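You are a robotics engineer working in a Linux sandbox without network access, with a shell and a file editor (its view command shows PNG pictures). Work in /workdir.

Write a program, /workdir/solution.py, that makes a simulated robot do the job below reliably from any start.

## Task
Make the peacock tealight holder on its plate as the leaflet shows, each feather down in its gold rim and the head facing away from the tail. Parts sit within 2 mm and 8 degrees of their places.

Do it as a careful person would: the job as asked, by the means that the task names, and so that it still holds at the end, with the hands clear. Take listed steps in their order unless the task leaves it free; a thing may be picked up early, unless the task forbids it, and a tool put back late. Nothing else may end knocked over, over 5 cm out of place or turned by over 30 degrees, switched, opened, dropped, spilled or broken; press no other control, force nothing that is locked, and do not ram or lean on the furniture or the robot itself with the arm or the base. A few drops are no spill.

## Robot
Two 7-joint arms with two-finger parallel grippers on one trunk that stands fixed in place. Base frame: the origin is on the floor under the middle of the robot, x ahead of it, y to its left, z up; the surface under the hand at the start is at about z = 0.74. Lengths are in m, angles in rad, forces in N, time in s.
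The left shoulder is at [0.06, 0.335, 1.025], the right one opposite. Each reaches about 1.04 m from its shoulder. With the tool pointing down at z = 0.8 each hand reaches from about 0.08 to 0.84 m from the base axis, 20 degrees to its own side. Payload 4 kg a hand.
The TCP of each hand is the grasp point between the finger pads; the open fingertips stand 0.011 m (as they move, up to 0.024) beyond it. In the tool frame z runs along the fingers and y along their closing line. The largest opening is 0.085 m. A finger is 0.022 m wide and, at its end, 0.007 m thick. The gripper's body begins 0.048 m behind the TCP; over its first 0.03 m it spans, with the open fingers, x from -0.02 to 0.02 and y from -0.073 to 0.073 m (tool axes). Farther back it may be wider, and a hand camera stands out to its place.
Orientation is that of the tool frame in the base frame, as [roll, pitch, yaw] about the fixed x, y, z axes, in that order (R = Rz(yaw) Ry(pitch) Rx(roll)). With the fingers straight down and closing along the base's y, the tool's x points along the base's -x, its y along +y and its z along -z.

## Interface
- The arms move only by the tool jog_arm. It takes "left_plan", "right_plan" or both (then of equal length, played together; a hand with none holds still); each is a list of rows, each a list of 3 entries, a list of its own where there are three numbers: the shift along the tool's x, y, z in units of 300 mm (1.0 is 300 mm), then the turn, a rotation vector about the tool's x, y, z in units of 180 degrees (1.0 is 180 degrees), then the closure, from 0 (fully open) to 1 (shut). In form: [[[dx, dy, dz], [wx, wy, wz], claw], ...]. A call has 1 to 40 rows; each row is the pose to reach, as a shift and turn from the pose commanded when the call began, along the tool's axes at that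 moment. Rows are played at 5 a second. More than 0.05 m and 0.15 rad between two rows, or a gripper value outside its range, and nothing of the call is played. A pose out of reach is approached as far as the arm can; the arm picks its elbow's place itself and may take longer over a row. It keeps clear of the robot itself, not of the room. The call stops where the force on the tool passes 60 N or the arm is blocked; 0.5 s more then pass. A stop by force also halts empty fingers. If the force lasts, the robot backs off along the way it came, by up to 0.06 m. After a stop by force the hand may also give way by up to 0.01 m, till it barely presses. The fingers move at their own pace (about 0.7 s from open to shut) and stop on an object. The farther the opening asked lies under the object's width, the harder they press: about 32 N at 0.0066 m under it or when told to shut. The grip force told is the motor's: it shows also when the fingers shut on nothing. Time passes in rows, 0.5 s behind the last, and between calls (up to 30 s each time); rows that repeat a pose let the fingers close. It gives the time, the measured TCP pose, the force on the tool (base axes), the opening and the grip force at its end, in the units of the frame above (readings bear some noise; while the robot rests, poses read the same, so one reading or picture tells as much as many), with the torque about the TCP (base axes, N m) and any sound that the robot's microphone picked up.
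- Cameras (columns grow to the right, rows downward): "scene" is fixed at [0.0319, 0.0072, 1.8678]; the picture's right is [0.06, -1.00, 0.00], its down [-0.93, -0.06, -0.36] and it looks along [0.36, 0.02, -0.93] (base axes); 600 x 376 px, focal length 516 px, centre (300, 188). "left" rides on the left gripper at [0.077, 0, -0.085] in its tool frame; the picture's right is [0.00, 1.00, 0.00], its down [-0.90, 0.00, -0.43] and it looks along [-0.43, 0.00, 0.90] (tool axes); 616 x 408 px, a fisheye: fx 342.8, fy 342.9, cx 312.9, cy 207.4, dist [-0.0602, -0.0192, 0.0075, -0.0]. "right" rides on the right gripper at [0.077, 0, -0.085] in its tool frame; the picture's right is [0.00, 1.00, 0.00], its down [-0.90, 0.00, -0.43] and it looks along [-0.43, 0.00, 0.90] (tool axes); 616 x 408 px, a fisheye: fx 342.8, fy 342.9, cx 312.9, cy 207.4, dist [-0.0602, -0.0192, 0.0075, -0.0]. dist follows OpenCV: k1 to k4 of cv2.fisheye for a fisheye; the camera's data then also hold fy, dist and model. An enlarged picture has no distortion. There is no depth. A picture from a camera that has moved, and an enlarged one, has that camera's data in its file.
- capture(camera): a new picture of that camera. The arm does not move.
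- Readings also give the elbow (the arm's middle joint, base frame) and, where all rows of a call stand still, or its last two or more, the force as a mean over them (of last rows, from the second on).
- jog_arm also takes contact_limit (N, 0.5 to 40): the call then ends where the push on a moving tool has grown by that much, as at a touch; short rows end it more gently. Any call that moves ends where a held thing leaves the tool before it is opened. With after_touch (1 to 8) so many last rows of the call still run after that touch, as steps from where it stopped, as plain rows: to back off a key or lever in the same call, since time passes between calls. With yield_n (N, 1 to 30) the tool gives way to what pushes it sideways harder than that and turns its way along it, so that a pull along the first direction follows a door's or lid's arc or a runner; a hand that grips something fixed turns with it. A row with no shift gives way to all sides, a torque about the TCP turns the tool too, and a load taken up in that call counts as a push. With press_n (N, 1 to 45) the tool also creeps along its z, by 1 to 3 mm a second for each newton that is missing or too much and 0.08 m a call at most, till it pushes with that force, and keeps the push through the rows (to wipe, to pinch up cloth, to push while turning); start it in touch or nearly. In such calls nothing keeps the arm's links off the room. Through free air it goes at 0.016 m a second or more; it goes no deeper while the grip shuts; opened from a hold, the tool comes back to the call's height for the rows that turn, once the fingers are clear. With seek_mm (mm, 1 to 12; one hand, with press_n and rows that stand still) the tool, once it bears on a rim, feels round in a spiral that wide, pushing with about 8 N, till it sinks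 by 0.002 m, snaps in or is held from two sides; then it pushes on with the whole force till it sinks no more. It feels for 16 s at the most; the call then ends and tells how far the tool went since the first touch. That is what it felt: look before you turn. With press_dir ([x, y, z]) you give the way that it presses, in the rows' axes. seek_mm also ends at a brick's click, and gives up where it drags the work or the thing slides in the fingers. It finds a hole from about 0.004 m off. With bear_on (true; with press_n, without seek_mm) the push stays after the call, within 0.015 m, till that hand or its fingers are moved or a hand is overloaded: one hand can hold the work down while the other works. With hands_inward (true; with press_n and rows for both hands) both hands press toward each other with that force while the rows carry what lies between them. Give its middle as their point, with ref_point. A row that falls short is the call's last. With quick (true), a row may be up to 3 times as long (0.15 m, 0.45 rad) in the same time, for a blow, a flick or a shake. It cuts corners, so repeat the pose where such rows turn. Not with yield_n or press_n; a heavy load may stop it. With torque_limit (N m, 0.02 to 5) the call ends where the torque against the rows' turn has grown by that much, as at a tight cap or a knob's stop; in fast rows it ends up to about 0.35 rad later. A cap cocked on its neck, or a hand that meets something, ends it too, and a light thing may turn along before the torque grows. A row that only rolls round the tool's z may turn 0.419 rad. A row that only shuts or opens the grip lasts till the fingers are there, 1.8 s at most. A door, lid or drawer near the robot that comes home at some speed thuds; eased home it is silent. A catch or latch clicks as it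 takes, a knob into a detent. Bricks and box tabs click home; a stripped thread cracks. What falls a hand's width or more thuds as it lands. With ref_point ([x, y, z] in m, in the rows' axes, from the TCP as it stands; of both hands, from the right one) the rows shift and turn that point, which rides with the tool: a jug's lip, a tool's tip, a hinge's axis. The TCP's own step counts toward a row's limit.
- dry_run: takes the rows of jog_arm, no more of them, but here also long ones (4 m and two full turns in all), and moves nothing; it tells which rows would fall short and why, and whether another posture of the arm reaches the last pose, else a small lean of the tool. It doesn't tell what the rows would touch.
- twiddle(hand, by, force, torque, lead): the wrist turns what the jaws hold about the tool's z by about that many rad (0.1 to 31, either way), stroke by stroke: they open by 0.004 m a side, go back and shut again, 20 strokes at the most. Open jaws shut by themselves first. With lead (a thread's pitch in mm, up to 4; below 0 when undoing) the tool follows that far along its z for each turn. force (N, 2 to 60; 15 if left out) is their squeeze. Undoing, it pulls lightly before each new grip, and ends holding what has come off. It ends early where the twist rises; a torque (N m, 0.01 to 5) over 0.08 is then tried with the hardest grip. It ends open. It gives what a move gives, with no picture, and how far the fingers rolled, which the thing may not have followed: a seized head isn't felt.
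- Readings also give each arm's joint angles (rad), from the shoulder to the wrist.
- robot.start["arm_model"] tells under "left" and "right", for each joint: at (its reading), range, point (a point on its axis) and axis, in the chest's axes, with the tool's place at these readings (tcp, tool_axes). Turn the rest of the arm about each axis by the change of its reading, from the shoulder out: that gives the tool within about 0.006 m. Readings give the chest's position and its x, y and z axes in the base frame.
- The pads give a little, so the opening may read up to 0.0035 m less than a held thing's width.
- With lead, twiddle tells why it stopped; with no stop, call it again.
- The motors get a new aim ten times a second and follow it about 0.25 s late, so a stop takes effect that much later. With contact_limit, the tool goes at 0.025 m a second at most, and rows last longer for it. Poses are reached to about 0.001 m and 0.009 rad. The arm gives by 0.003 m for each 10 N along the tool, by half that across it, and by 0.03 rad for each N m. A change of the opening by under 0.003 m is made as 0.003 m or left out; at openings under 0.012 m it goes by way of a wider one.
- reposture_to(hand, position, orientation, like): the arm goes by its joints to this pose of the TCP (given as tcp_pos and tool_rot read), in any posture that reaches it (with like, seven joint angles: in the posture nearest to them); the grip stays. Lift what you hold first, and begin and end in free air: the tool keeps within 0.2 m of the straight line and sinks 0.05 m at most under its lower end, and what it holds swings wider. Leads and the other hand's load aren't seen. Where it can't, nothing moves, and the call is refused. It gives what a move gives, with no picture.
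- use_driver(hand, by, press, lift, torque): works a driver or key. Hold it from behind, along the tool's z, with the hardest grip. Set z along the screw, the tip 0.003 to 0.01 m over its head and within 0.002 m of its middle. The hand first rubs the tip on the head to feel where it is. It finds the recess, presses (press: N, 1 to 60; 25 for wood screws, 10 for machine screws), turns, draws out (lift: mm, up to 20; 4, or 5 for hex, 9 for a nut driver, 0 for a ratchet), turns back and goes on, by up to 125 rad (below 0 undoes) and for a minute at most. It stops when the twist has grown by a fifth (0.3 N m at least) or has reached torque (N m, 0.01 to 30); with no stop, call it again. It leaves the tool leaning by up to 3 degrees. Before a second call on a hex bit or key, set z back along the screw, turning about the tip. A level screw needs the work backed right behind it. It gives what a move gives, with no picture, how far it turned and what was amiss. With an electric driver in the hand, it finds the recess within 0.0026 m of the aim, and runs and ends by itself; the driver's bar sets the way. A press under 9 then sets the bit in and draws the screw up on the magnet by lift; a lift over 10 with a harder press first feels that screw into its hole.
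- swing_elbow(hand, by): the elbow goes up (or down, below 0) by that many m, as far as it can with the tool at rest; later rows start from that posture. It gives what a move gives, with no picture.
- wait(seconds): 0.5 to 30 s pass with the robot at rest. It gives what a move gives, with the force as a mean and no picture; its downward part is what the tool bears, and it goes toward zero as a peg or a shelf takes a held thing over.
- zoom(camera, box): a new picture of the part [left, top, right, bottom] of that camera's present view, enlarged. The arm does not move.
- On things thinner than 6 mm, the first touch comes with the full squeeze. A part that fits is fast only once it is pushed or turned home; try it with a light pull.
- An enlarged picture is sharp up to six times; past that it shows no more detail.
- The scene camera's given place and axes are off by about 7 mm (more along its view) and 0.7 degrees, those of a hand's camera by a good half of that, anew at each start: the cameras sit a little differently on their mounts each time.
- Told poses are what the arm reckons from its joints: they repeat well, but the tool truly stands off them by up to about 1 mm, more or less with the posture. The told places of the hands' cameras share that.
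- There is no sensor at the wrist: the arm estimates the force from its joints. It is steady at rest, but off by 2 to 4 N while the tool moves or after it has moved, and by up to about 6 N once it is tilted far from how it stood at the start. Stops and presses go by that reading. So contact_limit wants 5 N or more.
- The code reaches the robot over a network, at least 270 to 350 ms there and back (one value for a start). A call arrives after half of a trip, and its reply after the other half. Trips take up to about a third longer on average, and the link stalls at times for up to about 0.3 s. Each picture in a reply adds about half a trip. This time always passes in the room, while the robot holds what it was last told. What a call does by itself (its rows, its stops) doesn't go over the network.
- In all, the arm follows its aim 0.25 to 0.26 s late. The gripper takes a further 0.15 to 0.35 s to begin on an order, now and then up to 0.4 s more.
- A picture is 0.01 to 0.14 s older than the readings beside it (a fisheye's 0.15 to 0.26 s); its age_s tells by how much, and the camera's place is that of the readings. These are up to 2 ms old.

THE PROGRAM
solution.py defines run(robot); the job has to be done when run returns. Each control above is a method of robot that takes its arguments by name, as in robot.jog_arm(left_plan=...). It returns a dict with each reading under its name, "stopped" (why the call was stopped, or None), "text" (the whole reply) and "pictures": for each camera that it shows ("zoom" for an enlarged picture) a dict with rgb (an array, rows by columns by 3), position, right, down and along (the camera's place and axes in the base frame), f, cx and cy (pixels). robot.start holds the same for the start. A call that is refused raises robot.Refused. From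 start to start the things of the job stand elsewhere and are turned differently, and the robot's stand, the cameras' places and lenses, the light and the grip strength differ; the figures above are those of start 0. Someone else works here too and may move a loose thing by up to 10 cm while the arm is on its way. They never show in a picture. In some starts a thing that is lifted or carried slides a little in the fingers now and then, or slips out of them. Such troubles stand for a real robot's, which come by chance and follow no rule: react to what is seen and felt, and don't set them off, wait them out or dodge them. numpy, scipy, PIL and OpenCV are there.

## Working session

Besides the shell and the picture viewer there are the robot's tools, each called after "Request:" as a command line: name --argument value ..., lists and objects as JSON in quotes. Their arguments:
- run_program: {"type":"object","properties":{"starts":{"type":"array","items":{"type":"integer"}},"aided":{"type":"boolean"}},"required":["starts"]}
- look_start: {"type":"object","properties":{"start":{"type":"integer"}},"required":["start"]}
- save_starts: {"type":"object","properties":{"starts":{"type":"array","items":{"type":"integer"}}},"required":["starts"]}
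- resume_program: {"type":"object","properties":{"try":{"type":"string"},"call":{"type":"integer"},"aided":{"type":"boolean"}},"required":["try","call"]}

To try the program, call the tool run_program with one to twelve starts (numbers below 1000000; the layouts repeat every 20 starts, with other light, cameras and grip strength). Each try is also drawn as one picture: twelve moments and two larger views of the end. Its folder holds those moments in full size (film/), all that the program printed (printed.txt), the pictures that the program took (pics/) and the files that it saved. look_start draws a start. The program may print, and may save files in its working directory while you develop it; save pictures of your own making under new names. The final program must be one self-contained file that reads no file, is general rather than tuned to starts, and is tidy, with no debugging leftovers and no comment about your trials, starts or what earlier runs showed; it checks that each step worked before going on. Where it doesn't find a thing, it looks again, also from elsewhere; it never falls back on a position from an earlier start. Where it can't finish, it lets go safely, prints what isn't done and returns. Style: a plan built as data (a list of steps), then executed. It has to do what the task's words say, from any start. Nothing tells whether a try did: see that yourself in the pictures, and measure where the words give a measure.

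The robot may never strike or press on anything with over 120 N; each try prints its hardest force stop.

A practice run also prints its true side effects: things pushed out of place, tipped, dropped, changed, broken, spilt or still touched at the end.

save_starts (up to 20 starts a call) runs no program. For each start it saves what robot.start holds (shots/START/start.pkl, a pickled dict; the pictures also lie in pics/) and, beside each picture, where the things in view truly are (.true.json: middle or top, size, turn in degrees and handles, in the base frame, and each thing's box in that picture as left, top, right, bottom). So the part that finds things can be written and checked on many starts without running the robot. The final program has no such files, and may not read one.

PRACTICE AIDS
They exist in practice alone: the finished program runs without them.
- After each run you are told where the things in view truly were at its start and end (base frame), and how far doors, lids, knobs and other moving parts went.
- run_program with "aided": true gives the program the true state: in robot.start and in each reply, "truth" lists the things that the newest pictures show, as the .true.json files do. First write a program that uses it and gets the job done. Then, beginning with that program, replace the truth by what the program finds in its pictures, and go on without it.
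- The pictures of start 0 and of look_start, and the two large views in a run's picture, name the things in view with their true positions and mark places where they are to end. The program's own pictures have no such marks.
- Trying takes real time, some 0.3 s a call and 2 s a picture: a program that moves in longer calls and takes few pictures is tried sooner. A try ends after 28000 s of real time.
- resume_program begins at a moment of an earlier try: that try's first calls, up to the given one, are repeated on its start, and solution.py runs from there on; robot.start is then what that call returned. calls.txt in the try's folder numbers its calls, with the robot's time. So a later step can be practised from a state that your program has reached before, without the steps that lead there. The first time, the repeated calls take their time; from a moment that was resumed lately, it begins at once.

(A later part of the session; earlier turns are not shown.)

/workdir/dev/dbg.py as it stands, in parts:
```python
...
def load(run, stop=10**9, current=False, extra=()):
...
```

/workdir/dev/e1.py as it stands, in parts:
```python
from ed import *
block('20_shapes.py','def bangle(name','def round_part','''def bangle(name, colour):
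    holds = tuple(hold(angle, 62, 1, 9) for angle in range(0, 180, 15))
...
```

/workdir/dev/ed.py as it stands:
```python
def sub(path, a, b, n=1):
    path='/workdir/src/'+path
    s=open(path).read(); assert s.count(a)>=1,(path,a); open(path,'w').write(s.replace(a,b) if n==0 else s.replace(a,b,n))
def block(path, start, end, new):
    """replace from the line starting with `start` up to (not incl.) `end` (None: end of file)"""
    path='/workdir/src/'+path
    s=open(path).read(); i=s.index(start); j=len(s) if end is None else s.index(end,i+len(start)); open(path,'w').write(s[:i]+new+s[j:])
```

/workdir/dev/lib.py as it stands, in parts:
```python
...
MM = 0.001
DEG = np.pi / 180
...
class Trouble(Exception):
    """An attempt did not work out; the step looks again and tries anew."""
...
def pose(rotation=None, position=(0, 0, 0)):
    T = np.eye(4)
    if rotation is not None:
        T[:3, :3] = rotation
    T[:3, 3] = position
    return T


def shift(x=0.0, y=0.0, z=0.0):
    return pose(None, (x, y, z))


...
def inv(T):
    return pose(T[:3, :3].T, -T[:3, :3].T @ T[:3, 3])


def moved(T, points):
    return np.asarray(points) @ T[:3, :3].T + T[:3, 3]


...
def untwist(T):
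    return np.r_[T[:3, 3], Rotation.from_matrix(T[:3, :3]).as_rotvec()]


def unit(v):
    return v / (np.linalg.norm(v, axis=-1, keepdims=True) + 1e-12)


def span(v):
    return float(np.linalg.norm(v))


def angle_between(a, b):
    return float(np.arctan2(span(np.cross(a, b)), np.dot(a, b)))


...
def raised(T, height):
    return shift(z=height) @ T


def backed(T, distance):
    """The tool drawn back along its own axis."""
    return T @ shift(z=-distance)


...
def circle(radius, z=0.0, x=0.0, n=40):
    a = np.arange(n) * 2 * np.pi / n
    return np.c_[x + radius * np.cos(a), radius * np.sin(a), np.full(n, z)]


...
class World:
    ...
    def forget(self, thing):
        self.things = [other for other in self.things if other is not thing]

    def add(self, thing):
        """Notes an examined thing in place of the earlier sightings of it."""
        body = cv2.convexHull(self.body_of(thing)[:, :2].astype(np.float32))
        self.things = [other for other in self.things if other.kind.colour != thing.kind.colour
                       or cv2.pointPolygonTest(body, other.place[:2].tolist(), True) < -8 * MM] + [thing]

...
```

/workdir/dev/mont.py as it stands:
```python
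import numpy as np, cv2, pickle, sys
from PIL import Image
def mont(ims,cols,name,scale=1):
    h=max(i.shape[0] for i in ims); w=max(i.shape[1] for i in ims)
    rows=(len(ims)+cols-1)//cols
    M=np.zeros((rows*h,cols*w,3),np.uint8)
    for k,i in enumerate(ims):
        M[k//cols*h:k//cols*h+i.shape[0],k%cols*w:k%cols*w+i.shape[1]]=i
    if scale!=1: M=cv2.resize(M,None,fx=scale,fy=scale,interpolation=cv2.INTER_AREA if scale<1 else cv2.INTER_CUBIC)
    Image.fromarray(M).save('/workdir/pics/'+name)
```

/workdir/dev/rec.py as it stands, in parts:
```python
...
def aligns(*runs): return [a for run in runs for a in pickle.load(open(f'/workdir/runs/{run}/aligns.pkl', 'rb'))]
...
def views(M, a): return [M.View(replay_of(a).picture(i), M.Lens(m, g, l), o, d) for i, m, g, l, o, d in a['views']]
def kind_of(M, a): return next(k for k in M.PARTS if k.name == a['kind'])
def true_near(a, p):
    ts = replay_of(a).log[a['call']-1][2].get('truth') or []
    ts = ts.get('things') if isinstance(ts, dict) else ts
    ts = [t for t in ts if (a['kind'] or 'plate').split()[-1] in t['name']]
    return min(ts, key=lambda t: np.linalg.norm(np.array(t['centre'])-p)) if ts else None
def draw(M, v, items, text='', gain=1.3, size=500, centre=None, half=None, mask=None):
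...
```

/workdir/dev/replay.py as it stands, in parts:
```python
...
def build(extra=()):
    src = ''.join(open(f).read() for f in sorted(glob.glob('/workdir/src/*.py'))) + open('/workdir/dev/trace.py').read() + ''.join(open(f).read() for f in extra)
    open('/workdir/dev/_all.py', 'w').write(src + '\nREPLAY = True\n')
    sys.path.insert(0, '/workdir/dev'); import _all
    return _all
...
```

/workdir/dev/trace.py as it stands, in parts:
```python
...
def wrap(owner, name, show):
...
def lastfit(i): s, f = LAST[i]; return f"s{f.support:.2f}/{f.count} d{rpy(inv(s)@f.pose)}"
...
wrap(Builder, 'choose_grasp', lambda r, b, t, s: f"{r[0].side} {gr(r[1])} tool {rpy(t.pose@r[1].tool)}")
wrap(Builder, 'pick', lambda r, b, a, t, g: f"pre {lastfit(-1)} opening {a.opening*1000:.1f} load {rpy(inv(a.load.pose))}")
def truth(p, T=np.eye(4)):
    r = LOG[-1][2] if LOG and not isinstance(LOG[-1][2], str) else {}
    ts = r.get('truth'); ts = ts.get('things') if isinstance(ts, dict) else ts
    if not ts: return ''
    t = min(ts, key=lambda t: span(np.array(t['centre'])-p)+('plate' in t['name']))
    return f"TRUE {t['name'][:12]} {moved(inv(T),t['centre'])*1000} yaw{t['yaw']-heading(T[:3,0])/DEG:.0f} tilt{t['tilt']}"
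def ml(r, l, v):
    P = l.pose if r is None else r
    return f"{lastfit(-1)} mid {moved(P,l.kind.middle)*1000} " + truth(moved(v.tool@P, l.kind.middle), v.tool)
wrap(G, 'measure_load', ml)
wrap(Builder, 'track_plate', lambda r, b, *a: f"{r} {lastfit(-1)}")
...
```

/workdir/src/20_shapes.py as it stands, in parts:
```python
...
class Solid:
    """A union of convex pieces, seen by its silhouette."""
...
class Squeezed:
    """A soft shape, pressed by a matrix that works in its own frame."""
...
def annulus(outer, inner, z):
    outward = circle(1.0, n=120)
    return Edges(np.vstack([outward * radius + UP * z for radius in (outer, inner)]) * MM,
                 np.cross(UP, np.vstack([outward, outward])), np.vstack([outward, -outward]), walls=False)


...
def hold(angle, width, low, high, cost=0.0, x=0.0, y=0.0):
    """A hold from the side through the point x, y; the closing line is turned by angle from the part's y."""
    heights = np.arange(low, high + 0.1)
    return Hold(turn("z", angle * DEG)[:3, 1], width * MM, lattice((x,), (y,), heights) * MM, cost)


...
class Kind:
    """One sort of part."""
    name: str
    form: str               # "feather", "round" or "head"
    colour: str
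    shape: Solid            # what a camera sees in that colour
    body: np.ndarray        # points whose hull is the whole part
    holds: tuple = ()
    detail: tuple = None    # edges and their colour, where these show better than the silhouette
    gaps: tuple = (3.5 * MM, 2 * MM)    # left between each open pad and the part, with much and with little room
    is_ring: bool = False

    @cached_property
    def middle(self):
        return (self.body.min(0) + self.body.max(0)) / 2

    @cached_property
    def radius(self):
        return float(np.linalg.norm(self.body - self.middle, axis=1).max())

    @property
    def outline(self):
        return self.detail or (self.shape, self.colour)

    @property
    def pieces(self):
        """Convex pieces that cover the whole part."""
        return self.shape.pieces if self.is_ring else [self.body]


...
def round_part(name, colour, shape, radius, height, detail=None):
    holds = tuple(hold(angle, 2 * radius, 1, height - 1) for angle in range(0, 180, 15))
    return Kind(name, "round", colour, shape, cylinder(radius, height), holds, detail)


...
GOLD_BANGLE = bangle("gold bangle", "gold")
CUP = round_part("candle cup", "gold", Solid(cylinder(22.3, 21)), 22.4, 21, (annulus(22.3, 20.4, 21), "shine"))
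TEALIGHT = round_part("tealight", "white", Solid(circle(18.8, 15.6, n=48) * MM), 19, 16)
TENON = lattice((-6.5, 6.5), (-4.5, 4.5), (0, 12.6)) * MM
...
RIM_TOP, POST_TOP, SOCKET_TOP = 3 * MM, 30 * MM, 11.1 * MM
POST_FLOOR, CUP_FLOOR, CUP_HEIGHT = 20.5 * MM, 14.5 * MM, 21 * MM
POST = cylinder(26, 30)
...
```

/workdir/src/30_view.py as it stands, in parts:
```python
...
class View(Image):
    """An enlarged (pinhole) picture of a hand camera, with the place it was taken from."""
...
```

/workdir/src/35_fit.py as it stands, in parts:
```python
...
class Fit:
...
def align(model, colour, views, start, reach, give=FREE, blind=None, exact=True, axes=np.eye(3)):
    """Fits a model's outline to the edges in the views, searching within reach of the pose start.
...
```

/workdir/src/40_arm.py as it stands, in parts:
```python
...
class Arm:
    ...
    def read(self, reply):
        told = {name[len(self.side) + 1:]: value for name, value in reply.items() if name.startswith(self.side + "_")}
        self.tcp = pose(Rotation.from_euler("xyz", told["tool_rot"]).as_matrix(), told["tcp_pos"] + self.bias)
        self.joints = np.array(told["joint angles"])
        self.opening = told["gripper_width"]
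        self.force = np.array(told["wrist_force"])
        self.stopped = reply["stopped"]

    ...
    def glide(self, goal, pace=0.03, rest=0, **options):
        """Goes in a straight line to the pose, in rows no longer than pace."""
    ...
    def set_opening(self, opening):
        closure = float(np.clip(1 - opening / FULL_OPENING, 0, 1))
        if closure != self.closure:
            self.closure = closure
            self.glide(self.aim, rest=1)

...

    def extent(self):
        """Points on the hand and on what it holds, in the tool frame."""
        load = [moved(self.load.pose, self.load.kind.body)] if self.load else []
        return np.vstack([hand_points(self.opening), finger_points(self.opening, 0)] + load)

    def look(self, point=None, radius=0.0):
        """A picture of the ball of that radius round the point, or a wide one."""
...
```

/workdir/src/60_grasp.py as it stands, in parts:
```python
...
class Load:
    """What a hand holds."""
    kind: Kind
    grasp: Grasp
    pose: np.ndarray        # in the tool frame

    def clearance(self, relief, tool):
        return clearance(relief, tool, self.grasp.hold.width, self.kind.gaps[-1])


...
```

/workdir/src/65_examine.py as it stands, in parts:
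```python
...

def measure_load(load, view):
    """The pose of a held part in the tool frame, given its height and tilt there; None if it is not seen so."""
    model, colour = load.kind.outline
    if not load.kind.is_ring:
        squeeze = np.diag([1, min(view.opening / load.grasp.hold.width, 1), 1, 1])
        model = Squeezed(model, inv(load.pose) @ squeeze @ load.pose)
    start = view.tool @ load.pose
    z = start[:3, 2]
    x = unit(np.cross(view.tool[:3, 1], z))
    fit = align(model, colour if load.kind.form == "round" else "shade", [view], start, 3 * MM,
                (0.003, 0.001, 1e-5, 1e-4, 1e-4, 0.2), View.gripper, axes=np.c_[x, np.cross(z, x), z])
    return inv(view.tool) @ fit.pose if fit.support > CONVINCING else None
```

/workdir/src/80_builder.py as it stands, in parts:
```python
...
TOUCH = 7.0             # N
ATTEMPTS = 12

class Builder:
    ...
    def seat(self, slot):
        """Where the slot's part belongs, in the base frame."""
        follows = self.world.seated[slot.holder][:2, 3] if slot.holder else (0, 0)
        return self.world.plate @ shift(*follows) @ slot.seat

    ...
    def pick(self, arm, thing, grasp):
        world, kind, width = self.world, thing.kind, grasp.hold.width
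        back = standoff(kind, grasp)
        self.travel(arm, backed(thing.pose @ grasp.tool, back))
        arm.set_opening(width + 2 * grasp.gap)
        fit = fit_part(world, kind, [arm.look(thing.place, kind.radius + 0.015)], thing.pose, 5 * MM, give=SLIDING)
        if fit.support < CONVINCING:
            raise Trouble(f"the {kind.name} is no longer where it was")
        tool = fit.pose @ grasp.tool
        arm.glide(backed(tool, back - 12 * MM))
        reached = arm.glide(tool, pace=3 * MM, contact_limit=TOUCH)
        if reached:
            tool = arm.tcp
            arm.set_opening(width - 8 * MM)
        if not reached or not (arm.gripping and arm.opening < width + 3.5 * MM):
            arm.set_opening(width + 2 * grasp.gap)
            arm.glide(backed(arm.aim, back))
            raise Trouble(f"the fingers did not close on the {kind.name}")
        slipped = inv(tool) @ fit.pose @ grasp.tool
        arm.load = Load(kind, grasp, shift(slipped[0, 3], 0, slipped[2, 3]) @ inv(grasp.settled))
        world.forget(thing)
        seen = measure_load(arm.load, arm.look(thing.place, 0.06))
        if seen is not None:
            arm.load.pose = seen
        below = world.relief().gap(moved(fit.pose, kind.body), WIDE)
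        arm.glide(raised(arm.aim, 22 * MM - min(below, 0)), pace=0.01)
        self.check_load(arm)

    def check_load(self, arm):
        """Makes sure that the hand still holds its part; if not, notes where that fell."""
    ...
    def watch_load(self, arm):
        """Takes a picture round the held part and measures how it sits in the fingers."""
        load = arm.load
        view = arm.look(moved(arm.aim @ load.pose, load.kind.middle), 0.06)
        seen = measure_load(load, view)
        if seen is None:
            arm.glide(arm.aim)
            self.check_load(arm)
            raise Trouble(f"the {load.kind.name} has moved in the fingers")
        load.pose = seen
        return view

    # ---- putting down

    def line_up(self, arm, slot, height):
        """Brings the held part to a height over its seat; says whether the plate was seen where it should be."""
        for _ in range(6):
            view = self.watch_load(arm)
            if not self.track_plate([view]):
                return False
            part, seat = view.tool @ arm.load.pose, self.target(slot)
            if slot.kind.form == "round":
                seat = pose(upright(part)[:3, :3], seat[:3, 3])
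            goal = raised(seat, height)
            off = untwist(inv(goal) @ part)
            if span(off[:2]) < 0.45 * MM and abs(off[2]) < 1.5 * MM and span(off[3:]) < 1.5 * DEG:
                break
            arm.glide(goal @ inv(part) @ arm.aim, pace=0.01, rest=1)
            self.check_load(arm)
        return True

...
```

```bash
cd /workdir/dev && cat > t32.py <<'E'
from rec import *
from mont import mont
import json,glob
M=build(); np.set_printoptions(precision=2,suppress=True)
t=json.load(open(glob.glob('/workdir/shots/1/pics/*scene.true.json')[0])); t=t.get('things',t) if isinstance(t,dict) else t
print({q['name']:q['size'] for q in t})
A=[a for a in aligns('013_start0','013_start1','013_start5','013_start11') if a['who'][0]=='measure_load' and a['kind']=='candle cup']
ims=[]
for a in [A[i] for i in (1,3,9,13,16,19)]:
    v=views(M,a)[0]; k=kind_of(M,a)
    ims.append(draw(M,v,[(k.shape,a['start']),(k.detail[0],a['start'])],f"{a['run'][4:]} {a['call']} {a['support']:.2f}",size=620,centre=M.moved(a['pose'],k.middle),half=0.032))
mont(ims,3,'m.png')
E
python t32.py
```

```text
{'peacock plate': [0.25, 0.215, 0.042], 'purple silk bangle': [0.063, 0.063, 0.01], 'gold silk bangle': [0.063, 0.063, 0.01], 'candle cup': [0.045, 0.045, 0.021], 'tealight': [0.038, 0.038, 0.016], 'peacock head': [0.023, 0.028, 0.081], 'large teal feather': [0.035, 0.024, 0.012], 'large blue feather': [0.035, 0.024, 0.012], 'small green feather': [0.023, 0.016, 0.012]}
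```

View /workdir/pics/m.png

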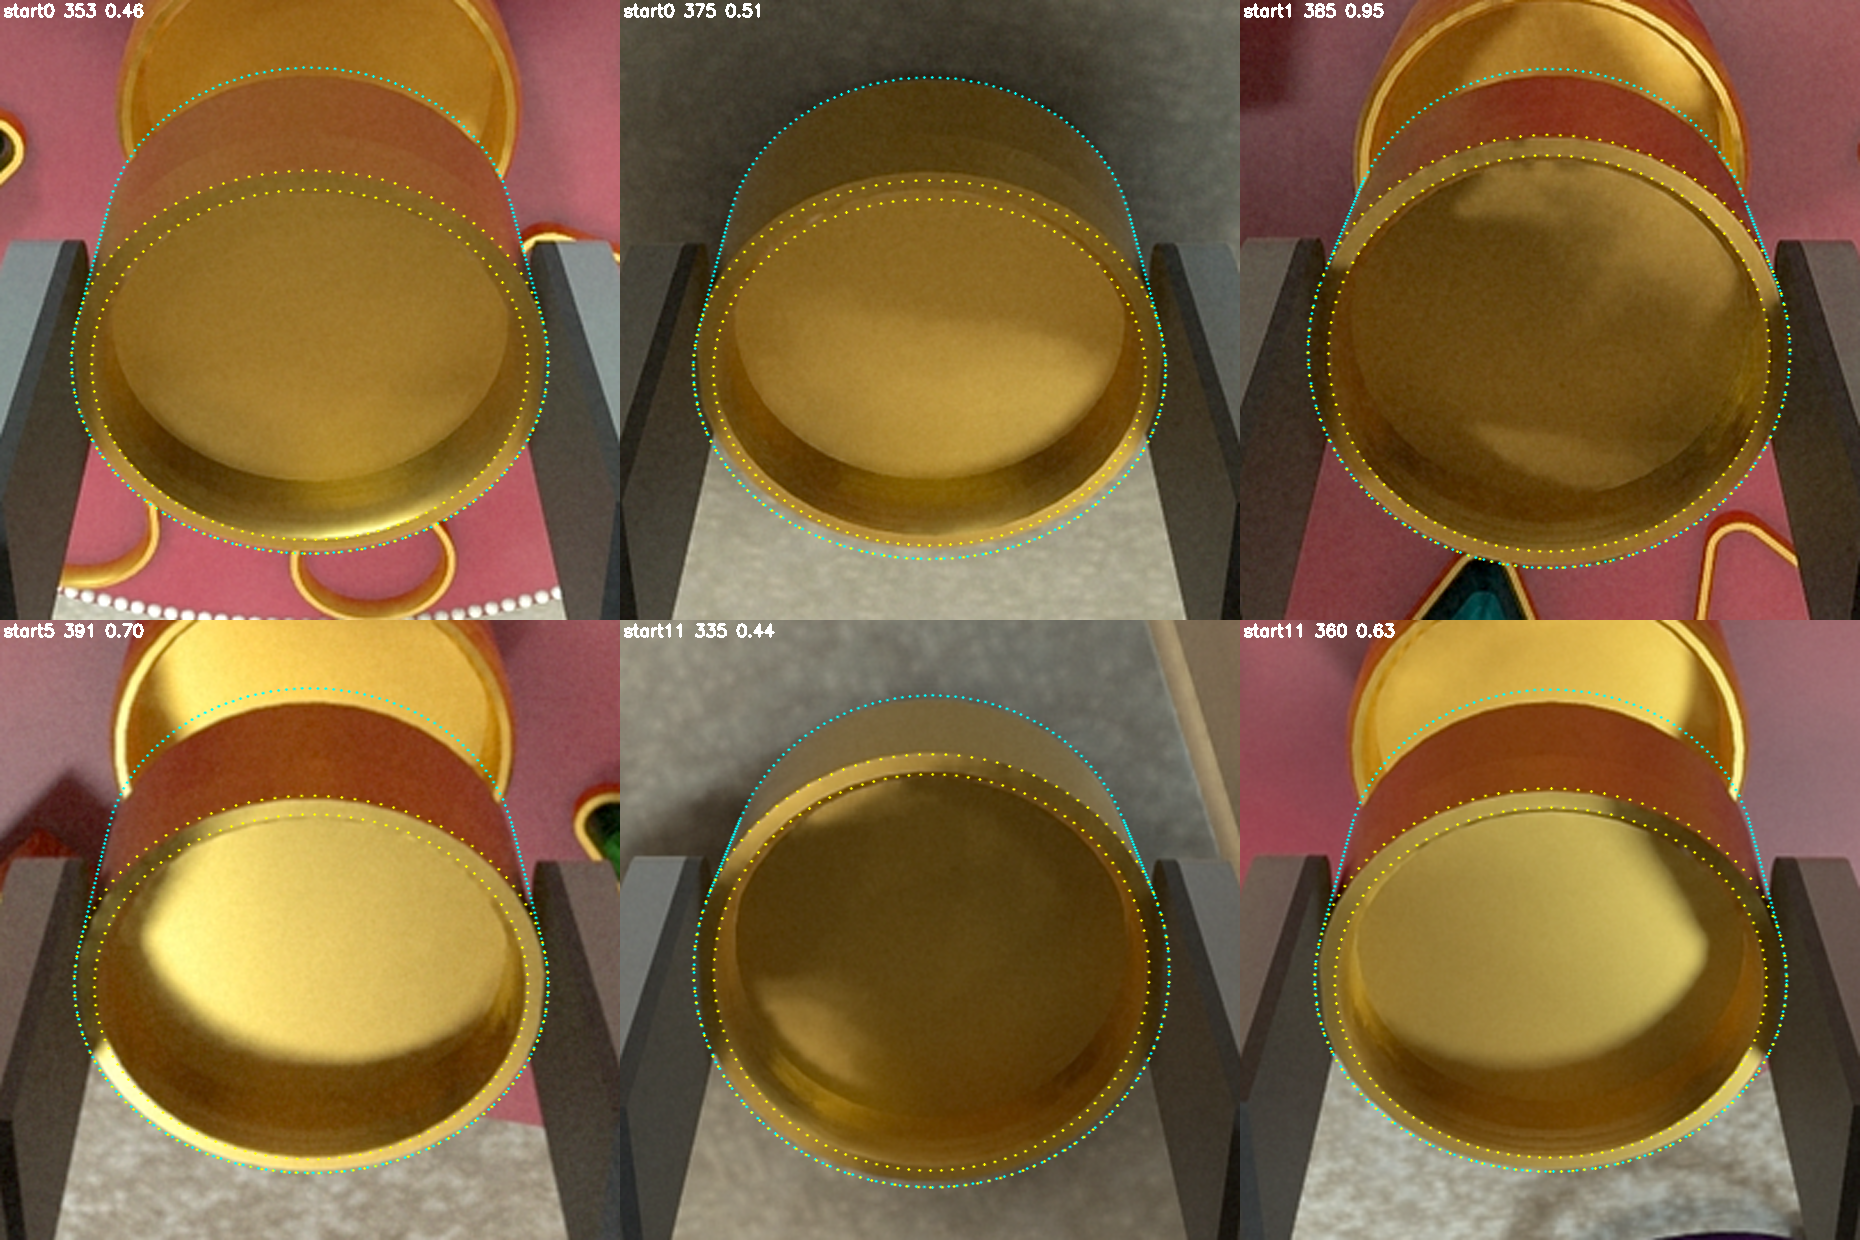

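```bash
cd /workdir/dev && cat > t33.py <<'E'
from rec import *
M=build(); np.set_printoptions(precision=2,suppress=True)
seen=set()
for a in aligns('013_start0','013_start1','013_start5','013_start11'):
    if a['kind']!='candle cup' or len(a['views'])!=2 or a['support']<0.6: continue
    key=(a['run'],a['views'][0][0])
    if key in seen: continue
    seen.add(key); vs=views(M,a); k=M.CUP
    f=M.align(k.detail[0],'shine',vs,a['pose'],0.001,blind=M.View.gripper)
    f=M.align(k.detail[0],'any',vs,f.pose,0.0007,blind=M.View.gripper)
    top=M.moved(f.pose,[0,0,0.021]); t=true_near(a,top)
    res=[]
    for r in (20.5,21,21.5,22,22.3):
        for z in (0,1):
            S=M.Solid(np.vstack([M.circle(r,z,n=48),M.circle(22.3,21,n=48)])*M.MM)
            res.append((M.align(S,'any',vs,f.pose,0.0007,(1e-5,)*3+(1e-4,)*3,M.View.gripper).support,r,z))
    print(key,f"s{f.support:.2f} tilt {M.angle_between(f.pose[:3,2],M.UP)/M.DEG:.1f} top-felt {(top[2]-a['table']-.011)*1000:.1f} top-plate {(top[2]-a['plate'][2,3])*1000:.1f}", 'mid-true',(M.moved(f.pose,k.middle)-t['centre'])*1000, [(round(s,2),r,z) for s,r,z in sorted(res)[::-1][:3]])
E
python t33.py
```

```text
('013_start0', 328) s0.76 tilt 20.7 top-felt 14.7 top-plate 2.7 mid-true [ 0.1  -1.55 -0.7 ] [(0.57, 20.5, 1), (0.54, 20.5, 0), (0.51, 21, 1)]
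('013_start0', 364) s0.92 tilt 1.5 top-felt 20.3 top-plate 8.3 mid-true [-1.04 -0.03  0.19] [(0.83, 22, 1), (0.78, 22, 0), (0.78, 22.3, 1)]
('013_start0', 386) s1.00 tilt 0.2 top-felt 20.5 top-plate 8.5 mid-true [-1.4  -0.23  0.43] [(0.88, 22, 1), (0.85, 22, 0), (0.82, 22.3, 1)]
('013_start0', 407) s0.94 tilt 1.4 top-felt 53.4 top-plate 41.4 mid-true [-1.42  0.06  0.29] [(0.81, 20.5, 0), (0.8, 22.3, 1), (0.8, 22, 1)]
('013_start1', 370) s1.00 tilt 0.4 top-felt 20.8 top-plate 8.8 mid-true [-1.37  0.53  0.32] [(0.82, 22, 1), (0.8, 22.3, 1), (0.76, 22, 0)]
('013_start1', 394) s0.98 tilt 0.2 top-felt 53.9 top-plate 41.9 mid-true [-1.13 -0.03  0.39] [(0.8, 22.3, 1), (0.8, 22, 0), (0.8, 22, 1)]
('013_start5', 376) s0.99 tilt 0.8 top-felt 20.1 top-plate 8.1 mid-true [1.1  0.81 0.21] [(0.74, 22.3, 1), (0.73, 22.3, 0), (0.73, 21.5, 0)]
('013_start5', 400) s0.94 tilt 1.0 top-felt 53.2 top-plate 41.2 mid-true [0.24 1.03 0.3 ] [(0.8, 22, 1), (0.8, 21.5, 0), (0.78, 21.5, 1)]
('013_start5', 404) s0.91 tilt 1.2 top-felt 53.6 top-plate 41.6 mid-true [0.55 1.02 0.72] [(0.77, 21.5, 1), (0.77, 21.5, 0), (0.75, 22, 1)]
('013_start5', 409) s0.97 tilt 0.3 top-felt 53.0 top-plate 41.1 mid-true [0.22 0.84 0.17] [(0.83, 22, 1), (0.78, 21.5, 0), (0.75, 20.5, 1)]
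('013_start5', 413) s0.89 tilt 1.1 top-felt 52.8 top-plate 40.8 mid-true [ 0.12  0.86 -0.07] [(0.76, 21.5, 0), (0.74, 22, 1), (0.71, 22.3, 0)]
('013_start11', 324) s0.85 tilt 1.8 top-felt 20.2 top-plate 8.2 mid-true [ 0.3  -0.15  0.18] [(0.7, 21.5, 0), (0.67, 22, 1), (0.66, 22.3, 1)]
('013_start11', 346) s1.00 tilt 0.1 top-felt 20.9 top-plate 8.9 mid-true [ 1.33 -0.74  0.87] [(0.76, 22, 1), (0.73, 22.3, 1), (0.73, 22, 0)]
('013_start11', 367) s0.97 tilt 0.3 top-felt 53.3 top-plate 41.3 mid-true [ 1.16 -0.62  0.24] [(0.83, 22, 1), (0.78, 22, 0), (0.78, 21.5, 0)]
('013_start11', 371) s0.78 tilt 1.4 top-felt 52.6 top-plate 40.6 mid-true [ 0.9  -0.48 -0.46] [(0.75, 22, 1), (0.69, 22.3, 0), (0.69, 21.5, 0)]
```

```bash
cd /workdir/dev && cat > e2.py <<'E'
from ed import *
block('20_shapes.py','CUP = round_part','TEALIGHT =','''CUP = round_part("candle cup", "gold", Solid(np.vstack([circle(r, z, n=48) for r, z in ((21.4, 0), (22.2, 1.2), (22.3, 20.5))]) * MM),
                 22.4, 20.5, (annulus(22.3, 20.4, 20.5), "shine"))
''')
sub('20_shapes.py','20.5 * MM, 14.5 * MM, 21 * MM','20.7 * MM, 14.3 * MM, 20.5 * MM')
block('65_examine.py','def measure_load',None,'''def measure_load(load, view, search=False):
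    """Fits a held part, in the tool frame, near where it was taken; its height and tilt there count as known."""
    kind = load.kind
    squeeze = np.diag([1, min(view.opening / load.grasp.hold.width, 1), 1, 1])
    model = Squeezed(kind.shape, inv(load.taken) @ squeeze @ load.taken)
    starts = [view.tool @ load.taken]
    z = starts[0][:3, 2]
    x = unit(np.cross(view.tool[:3, 1], z))
    give = (0.003, 0.001, 1e-5, 1e-4, 1e-4, {"feather": 0.2, "head": 0.02, "round": 1e-4}[kind.form])

    def fit(colour, start, reach):
        return align(model, colour, [view], start, reach, give, View.gripper, axes=np.c_[x, np.cross(z, x), z])

    if search:
        starts.append(fit(kind.colour if kind.form == "round" else "shade", starts[0], 3 * MM).pose)
    best = max((fit("any", start, 1.2 * MM) for start in starts), key=lambda fit: fit.support)
    return Fit(inv(view.tool) @ best.pose, best.support)


''')
block('60_grasp.py','    pose: np.ndarray        # in the tool frame','    def clearance','''    pose: np.ndarray        # in the tool frame, as last seen
    taken: np.ndarray = None    # the same, as the fingers closed

''')
block('40_arm.py','    @property\n    def gripping','    def extent','''    @property
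    def gripping(self):
        """Whether the fingers, which are never told to shut fully, press on something."""
        return self.squeeze > 1.0

''')
sub('40_arm.py','''        self.force = np.array(told["wrist_force"])''','''        self.force, self.squeeze = np.array(told["wrist_force"]), told["gripper_force"]''')
block('80_builder.py','            arm.set_opening(width - 8 * MM)','        below = ','''            arm.set_opening(width - SQUEEZE)
            if arm.stopped:
                arm.glide(arm.aim, rest=1)
        if not reached or not (arm.gripping and arm.opening < width + 3.5 * MM):
            arm.set_opening(width + 2 * grasp.gap)
            arm.glide(backed(arm.aim, back))
            raise Trouble(f"the fingers did not close on the {kind.name}")
        missed = inv(tool) @ fit.pose @ grasp.tool
        held = shift(missed[0, 3], 0, missed[2, 3]) @ inv(grasp.settled)
        arm.load = Load(kind, grasp, held, held)
        world.forget(thing)
        seen = measure_load(arm.load, arm.look(thing.place, 0.06), search=True)
        if seen.support > HELD_AS_EXPECTED:
            arm.load.pose = arm.load.taken = seen.pose
''')
block('80_builder.py','        seen = measure_load(load, view)','    # ---- putting down','''        seen = measure_load(load, view)
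        slid = moved(seen.pose, load.kind.middle) - moved(load.taken, load.kind.middle)
        if seen.support < HELD_AS_EXPECTED or abs(slid[0]) > 1 * MM:
            arm.glide(raised(arm.aim, 0.01))
            self.check_load(arm)
            raise Trouble(f"the {load.kind.name} has moved in the fingers")
        load.pose = seen.pose
        return view

''')
sub('80_builder.py','ATTEMPTS = 12','''SQUEEZE = 9 * MM        # how far under a part's width the fingers are told to close
HELD_AS_EXPECTED = 0.6  # the support from which a held part counts as sitting where it should
ATTEMPTS = 12''')
sub('80_builder.py','''        for _ in range(6):
            view = self.watch_load(arm)''','''        for tolerance in np.array([0.3, 0.45, 0.55, 0.65, 0.75]) * MM:
            view = self.watch_load(arm)''')
sub('80_builder.py','span(off[:2]) < 0.45 * MM','span(off[:2]) < tolerance')
sub('80_builder.py','follows = self.world.seated[slot.holder][:2, 3] if','follows = self.world.seated[slot.holder][:2, 3] / 2 if')
E
python e2.py; python - <<'E'
import re
s=open('/workdir/dev/trace.py').read()
a=s.index('def ml('); b=s.index("wrap(G, 'measure_load'")
s=s[:a]+'''def ml(r, l, v, search=False):
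    m = moved(r.pose, l.kind.middle)
    return f"s{r.support:.2f} d{(m-moved(l.taken,l.kind.middle))[:2]*1000} yaw{untwist(inv(l.taken)@r.pose)[5]/DEG:.1f} mid {m*1000} " + truth(moved(v.tool, m), v.tool)
'''+s[b:]
s=s.replace('''f"pre {lastfit(-1)} opening {a.opening*1000:.1f} load''','''f"opening {a.opening*1000:.1f} F {a.squeeze} load''')
open('/workdir/dev/trace.py','w').write(s)
E
cd ..; ./build.sh dev/trace.py; python -c "import solution"; cd dev; cat > t34.py <<'E'
from rec import *
M=build(); np.set_printoptions(precision=2,suppress=True)
from types import SimpleNamespace as NS
A=[a for a in aligns('013_start0','013_start1','013_start5','013_start11') if a['who'][0]=='measure_load' and a['kind']=='candle cup']
for a in A:
    v=views(M,a)[0]; k=kind_of(M,a); first='pick' in a['who']
    if first: L=M.Load(k,NS(hold=NS(width=a['load'][2])),a['load'][1],a['load'][1])
    f=M.measure_load(L,v,first); print(a['run'][4:],a['call'],first,round(f.support,2),(f.pose-L.taken)[:2,3]*1000, end=' | ')
    if first: L.taken=f.pose
E
python t34.py
```

```text
start0 349 True 0.92 [-0.01  0.16] | start0 353 False 0.92 [ 0.02 -0.06] | start0 355 False 0.95 [ 0.03 -0.06] | start0 375 True 0.9 [0.51 0.04] | start0 378 False 0.89 [-0.02  0.01] | start0 397 True 0.92 [0.2  0.01] | start0 400 False 0.88 [-0.02 -0.04] | start0 402 False 0.97 [-0.22 -0.02] | start1 381 True 0.91 [ 0.49 -0.22] | start1 385 False 0.97 [-0.04 -0.02] | start1 387 False 0.94 [-0.02 -0.01] | start1 389 False 0.92 [-0.02  0.  ] | start5 387 True 0.92 [0.13 0.25] | start5 391 False 0.63 [-0.28 -0.15] | start5 393 False 0.66 [ 0.28 -0.14] | start5 395 False 0.7 [ 0.2  -0.31] | start11 335 True 0.84 [ 0.19 -0.08] | start11 338 False 0.91 [-0.05  0.  ] | start11 357 True 0.8 [ 0.35 -0.03] | start11 360 False 0.88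 [-0.47 -0.01] | start11 362 False 0.92 [-0.35 -0.06] | 
```

Request:
run_program --starts '[1,2,4]' --aided true

```text
start 1: the program ran to its end; ended at 2439 s after 924 calls; force stops 0; side effects: none; picture: runs/015_start1/film.png
truly, at the start (base frame, m): peacock plate middle [0.413, -0.175, 0.772], turned -90.0 degrees; purple silk bangle middle [0.242, -0.163, 0.754], turned 149.0 degrees; gold silk bangle middle [0.254, -0.282, 0.756], turned -10.0 degrees; purple silk bangle middle [0.451, -0.538, 0.752], turned 149.0 degrees; candle cup middle [0.339, -0.377, 0.761], turned -124.0 degrees; tealight middle [0.58, -0.436, 0.748], turned -164.0 degrees; peacock head middle [0.392, -0.45, 0.791], turned -142.0 degrees; large teal feather middle [0.532, 0.006, 0.757], turned 38.0 degrees; large blue feather middle [0.559, 0.069, 0.749], turned -110.0 degrees; large teal feather middle [0.488, 0.096, 0.757], turned -75.0 degrees; large blue feather middle [0.406, -0.006, 0.757], turned 142.0 degrees; large teal feather middle [0.423, 0.221, 0.746], turned -50.0 degrees; large blue feather middle [0.278, 0.222, 0.746], turned 111.0 degrees; large teal feather middle [0.266, -0.01, 0.757], turned 82.0 degrees; small green feather middle [0.339, 0.011, 0.757], turned 131.0 degrees; small green feather middle [0.34, 0.076, 0.757], turned 11.0 degrees
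truly, at the end (base frame, m): peacock plate middle [0.413, -0.175, 0.772], turned -90.0 degrees; purple silk bangle middle [0.242, -0.163, 0.754], turned 149.0 degrees; gold silk bangle middle [0.254, -0.282, 0.756], turned -10.0 degrees; purple silk bangle middle [0.451, -0.538, 0.752], turned 149.0 degrees; candle cup middle [0.339, -0.377, 0.761], turned -124.0 degrees; tealight middle [0.58, -0.436, 0.748], turned -164.0 degrees; peacock head middle [0.392, -0.45, 0.791], turned -142.0 degrees; large teal feather middle [0.48, -0.224, 0.769], turned -30.0 degrees; large blue feather middle [0.559, 0.07, 0.749], turned -110.0 degrees; large teal feather middle [0.48, -0.125, 0.769], turned 30.0 degrees; large blue feather middle [0.441, -0.362, 0.757], turned 150.0 degrees; large teal feather middle [0.395, -0.077, 0.769], turned 90.0 degrees; large blue feather middle [0.278, 0.222, 0.746], turned 111.0 degrees; large teal feather middle [0.395, -0.273, 0.769], turned -90.0 degrees; small green feather middle [0.444, -0.213, 0.769], turned -38.0 degrees; small green feather middle [0.457, -0.175, 0.769], turned -1.0 degrees
Not done: large blue feather in outer rim 2; large blue feather in outer rim 4; large blue feather in outer rim 6; purple bangle number 1 on the post; gold bangle number 2 on the post; purple bangle number 3 on the post; candle cup in the post; tealight in the cup; peacock head in its socket
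calls 924 sim 2438 cpu 75 real 1626

start 2: the program ran to its end; ended at 462 s after 236 calls; force stops 0; side effects: none; picture: runs/015_start2/film.png
truly, at the start (base frame, m): peacock plate middle [0.513, -0.025, 0.772], turned -90.0 degrees; purple silk bangle middle [0.354, -0.208, 0.756], turned 90.0 degrees; gold silk bangle middle [0.354, -0.325, 0.756], turned 33.0 degrees; purple silk bangle middle [0.495, -0.315, 0.756], turned -90.0 degrees; candle cup middle [0.507, -0.235, 0.761], turned 178.0 degrees; tealight middle [0.57, -0.241, 0.759], turned -122.0 degrees; peacock head middle [0.553, -0.388, 0.78], turned 57.0 degrees; large teal feather middle [0.594, 0.154, 0.757], turned -17.0 degrees; large blue feather middle [0.616, 0.224, 0.757], turned -74.0 degrees; large teal feather middle [0.507, 0.275, 0.757], turned -103.0 degrees; large blue feather middle [0.673, 0.278, 0.746], turned 62.0 degrees; large teal feather middle [0.426, 0.273, 0.757], turned -118.0 degrees; large blue feather middle [0.401, 0.369, 0.746], turned -141.0 degrees; large teal feather middle [0.453, 0.203, 0.757], turned 91.0 degrees; small green feather middle [0.336, 0.017, 0.746], turned -102.0 degrees; small green feather middle [0.354, -0.044, 0.757], turned -116.0 degrees
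truly, at the end (base frame, m): peacock plate middle [0.513, -0.025, 0.772], turned -90.0 degrees; purple silk bangle middle [0.354, -0.208, 0.756], turned 90.0 degrees; gold silk bangle middle [0.354, -0.325, 0.756], turned 33.0 degrees; purple silk bangle middle [0.495, -0.315, 0.756], turned -90.0 degrees; candle cup middle [0.507, -0.235, 0.761], turned 178.0 degrees; tealight middle [0.57, -0.241, 0.759], turned -122.0 degrees; peacock head middle [0.553, -0.388, 0.78], turned 57.0 degrees; large teal feather middle [0.594, 0.154, 0.757], turned -17.0 degrees; large blue feather middle [0.616, 0.224, 0.757], turned -74.0 degrees; large teal feather middle [0.507, 0.275, 0.757], turned -103.0 degrees; large blue feather middle [0.673, 0.278, 0.746], turned 62.0 degrees; large teal feather middle [0.426, 0.273, 0.757], turned -118.0 degrees; large blue feather middle [0.401, 0.369, 0.746], turned -141.0 degrees; large teal feather middle [0.453, 0.203, 0.757], turned 91.0 degrees; small green feather middle [0.336, 0.017, 0.746], turned -102.0 degrees; small green feather middle [0.51, -0.085, 0.769], turned -76.0 degrees
small green feather in inner rim 2: no grasp was found for the small green feather
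small green feather in inner rim 2: it does not sit right
small green feather in inner rim 4: it does not sit right
small green feather in inner rim 5: no grasp was found for the small green feather
small green feather in inner rim 5: no grasp was found for the small green feather
small green feather in inner rim 5: no grasp was found for the small green feather
small green feather in inner rim 5: no grasp was found for the small green feather
small green feather in inner rim 5: no grasp was found for the small green feather
small green feather in inner rim 5: no grasp was found for the small green feather
small green feather in inner rim 5: no grasp was found for the small green feather
small green feather in inner rim 5: no grasp was found for the small green feather
small green feather in inner rim 5: no grasp was found for the small green feather
small green feather in inner rim 5: no grasp was found for the small green feather
small green feather in inner rim 5: no grasp was found for the small green feather
small green feather in inner rim 5: no grasp was found for the small green feather
Not done: small green feather in inner rim 5; large teal feather in outer rim 1; large teal feather in outer rim 3; large teal feather in outer rim 5; large teal feather in outer rim 7; large blue feather in outer rim 2; large blue feather in outer rim 4; large blue feather in outer rim 6; purple bangle number 1 on the post; gold bangle number 2 on the post; purple bangle number 3 on the post; candle cup in the post; tealight in the cup; peacock head in its socket
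calls 236 sim 462 cpu 31 real 319

start 4: the program ran to its end; ended at 449 s after 105 calls; force stops 0; side effects: none; picture: runs/015_start4/film.png
truly, at the start (base frame, m): peacock plate middle [0.463, -0.075, 0.772], turned -90.0 degrees; purple silk bangle middle [0.293, -0.157, 0.754], turned -177.0 degrees; gold silk bangle middle [0.296, -0.061, 0.756], turned 180.0 degrees; purple silk bangle middle [0.437, -0.471, 0.745], turned 114.0 degrees; candle cup middle [0.434, -0.286, 0.761], turned 87.0 degrees; tealight middle [0.525, -0.284, 0.759], turned -126.0 degrees; peacock head middle [0.537, -0.441, 0.78], turned -135.0 degrees; large teal feather middle [0.668, 0.168, 0.746], turned 137.0 degrees; large blue feather middle [0.544, 0.165, 0.757], turned 12.0 degrees; large teal feather middle [0.355, 0.289, 0.749], turned 168.0 degrees; large blue feather middle [0.454, 0.08, 0.757], turned 16.0 degrees; large teal feather middle [0.483, 0.288, 0.75], turned -43.0 degrees; large blue feather middle [0.404, 0.267, 0.757], turned 169.0 degrees; large teal feather middle [0.31, 0.082, 0.757], turned 3.0 degrees; small green feather middle [0.285, 0.196, 0.746], turned 53.0 degrees; small green feather middle [0.332, 0.166, 0.757], turned 19.0 degrees
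truly, at the end (base frame, m): peacock plate middle [0.463, -0.075, 0.772], turned -90.0 degrees; purple silk bangle middle [0.293, -0.157, 0.754], turned -177.0 degrees; gold silk bangle middle [0.296, -0.061, 0.756], turned 180.0 degrees; purple silk bangle middle [0.437, -0.471, 0.745], turned 114.0 degrees; candle cup middle [0.434, -0.286, 0.761], turned 87.0 degrees; tealight middle [0.525, -0.284, 0.759], turned -126.0 degrees; peacock head middle [0.537, -0.441, 0.78], turned -135.0 degrees; large teal feather middle [0.668, 0.168, 0.746], turned 137.0 degrees; large blue feather middle [0.544, 0.165, 0.757], turned 12.0 degrees; large teal feather middle [0.355, 0.289, 0.749], turned 168.0 degrees; large blue feather middle [0.454, 0.08, 0.757], turned 16.0 degrees; large teal feather middle [0.483, 0.288, 0.75], turned -43.0 degrees; large blue feather middle [0.404, 0.267, 0.757], turned 169.0 degrees; large teal feather middle [0.31, 0.082, 0.757], turned 3.0 degrees; small green feather middle [0.285, 0.196, 0.746], turned 53.0 degrees; small green feather middle [0.332, 0.166, 0.757], turned 19.0 degrees
the survey: the plate or the fingers were not seen clearly
the survey: the plate or the fingers were not seen clearly
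the survey: the plate or the fingers were not seen clearly
Not done: small green feather in inner rim 1; small green feather in inner rim 2; small green feather in inner rim 3; small green feather in inner rim 4; small green feather in inner rim 5; large teal feather in outer rim 1; large teal feather in outer rim 3; large teal feather in outer rim 5; large teal feather in outer rim 7; large blue feather in outer rim 2; large blue feather in outer rim 4; large blue feather in outer rim 6; purple bangle number 1 on the post; gold bangle number 2 on the post; purple bangle number 3 on the post; candle cup in the post; tealight in the cup; peacock head in its socket
calls 105 sim 449 cpu 19 real 243
```

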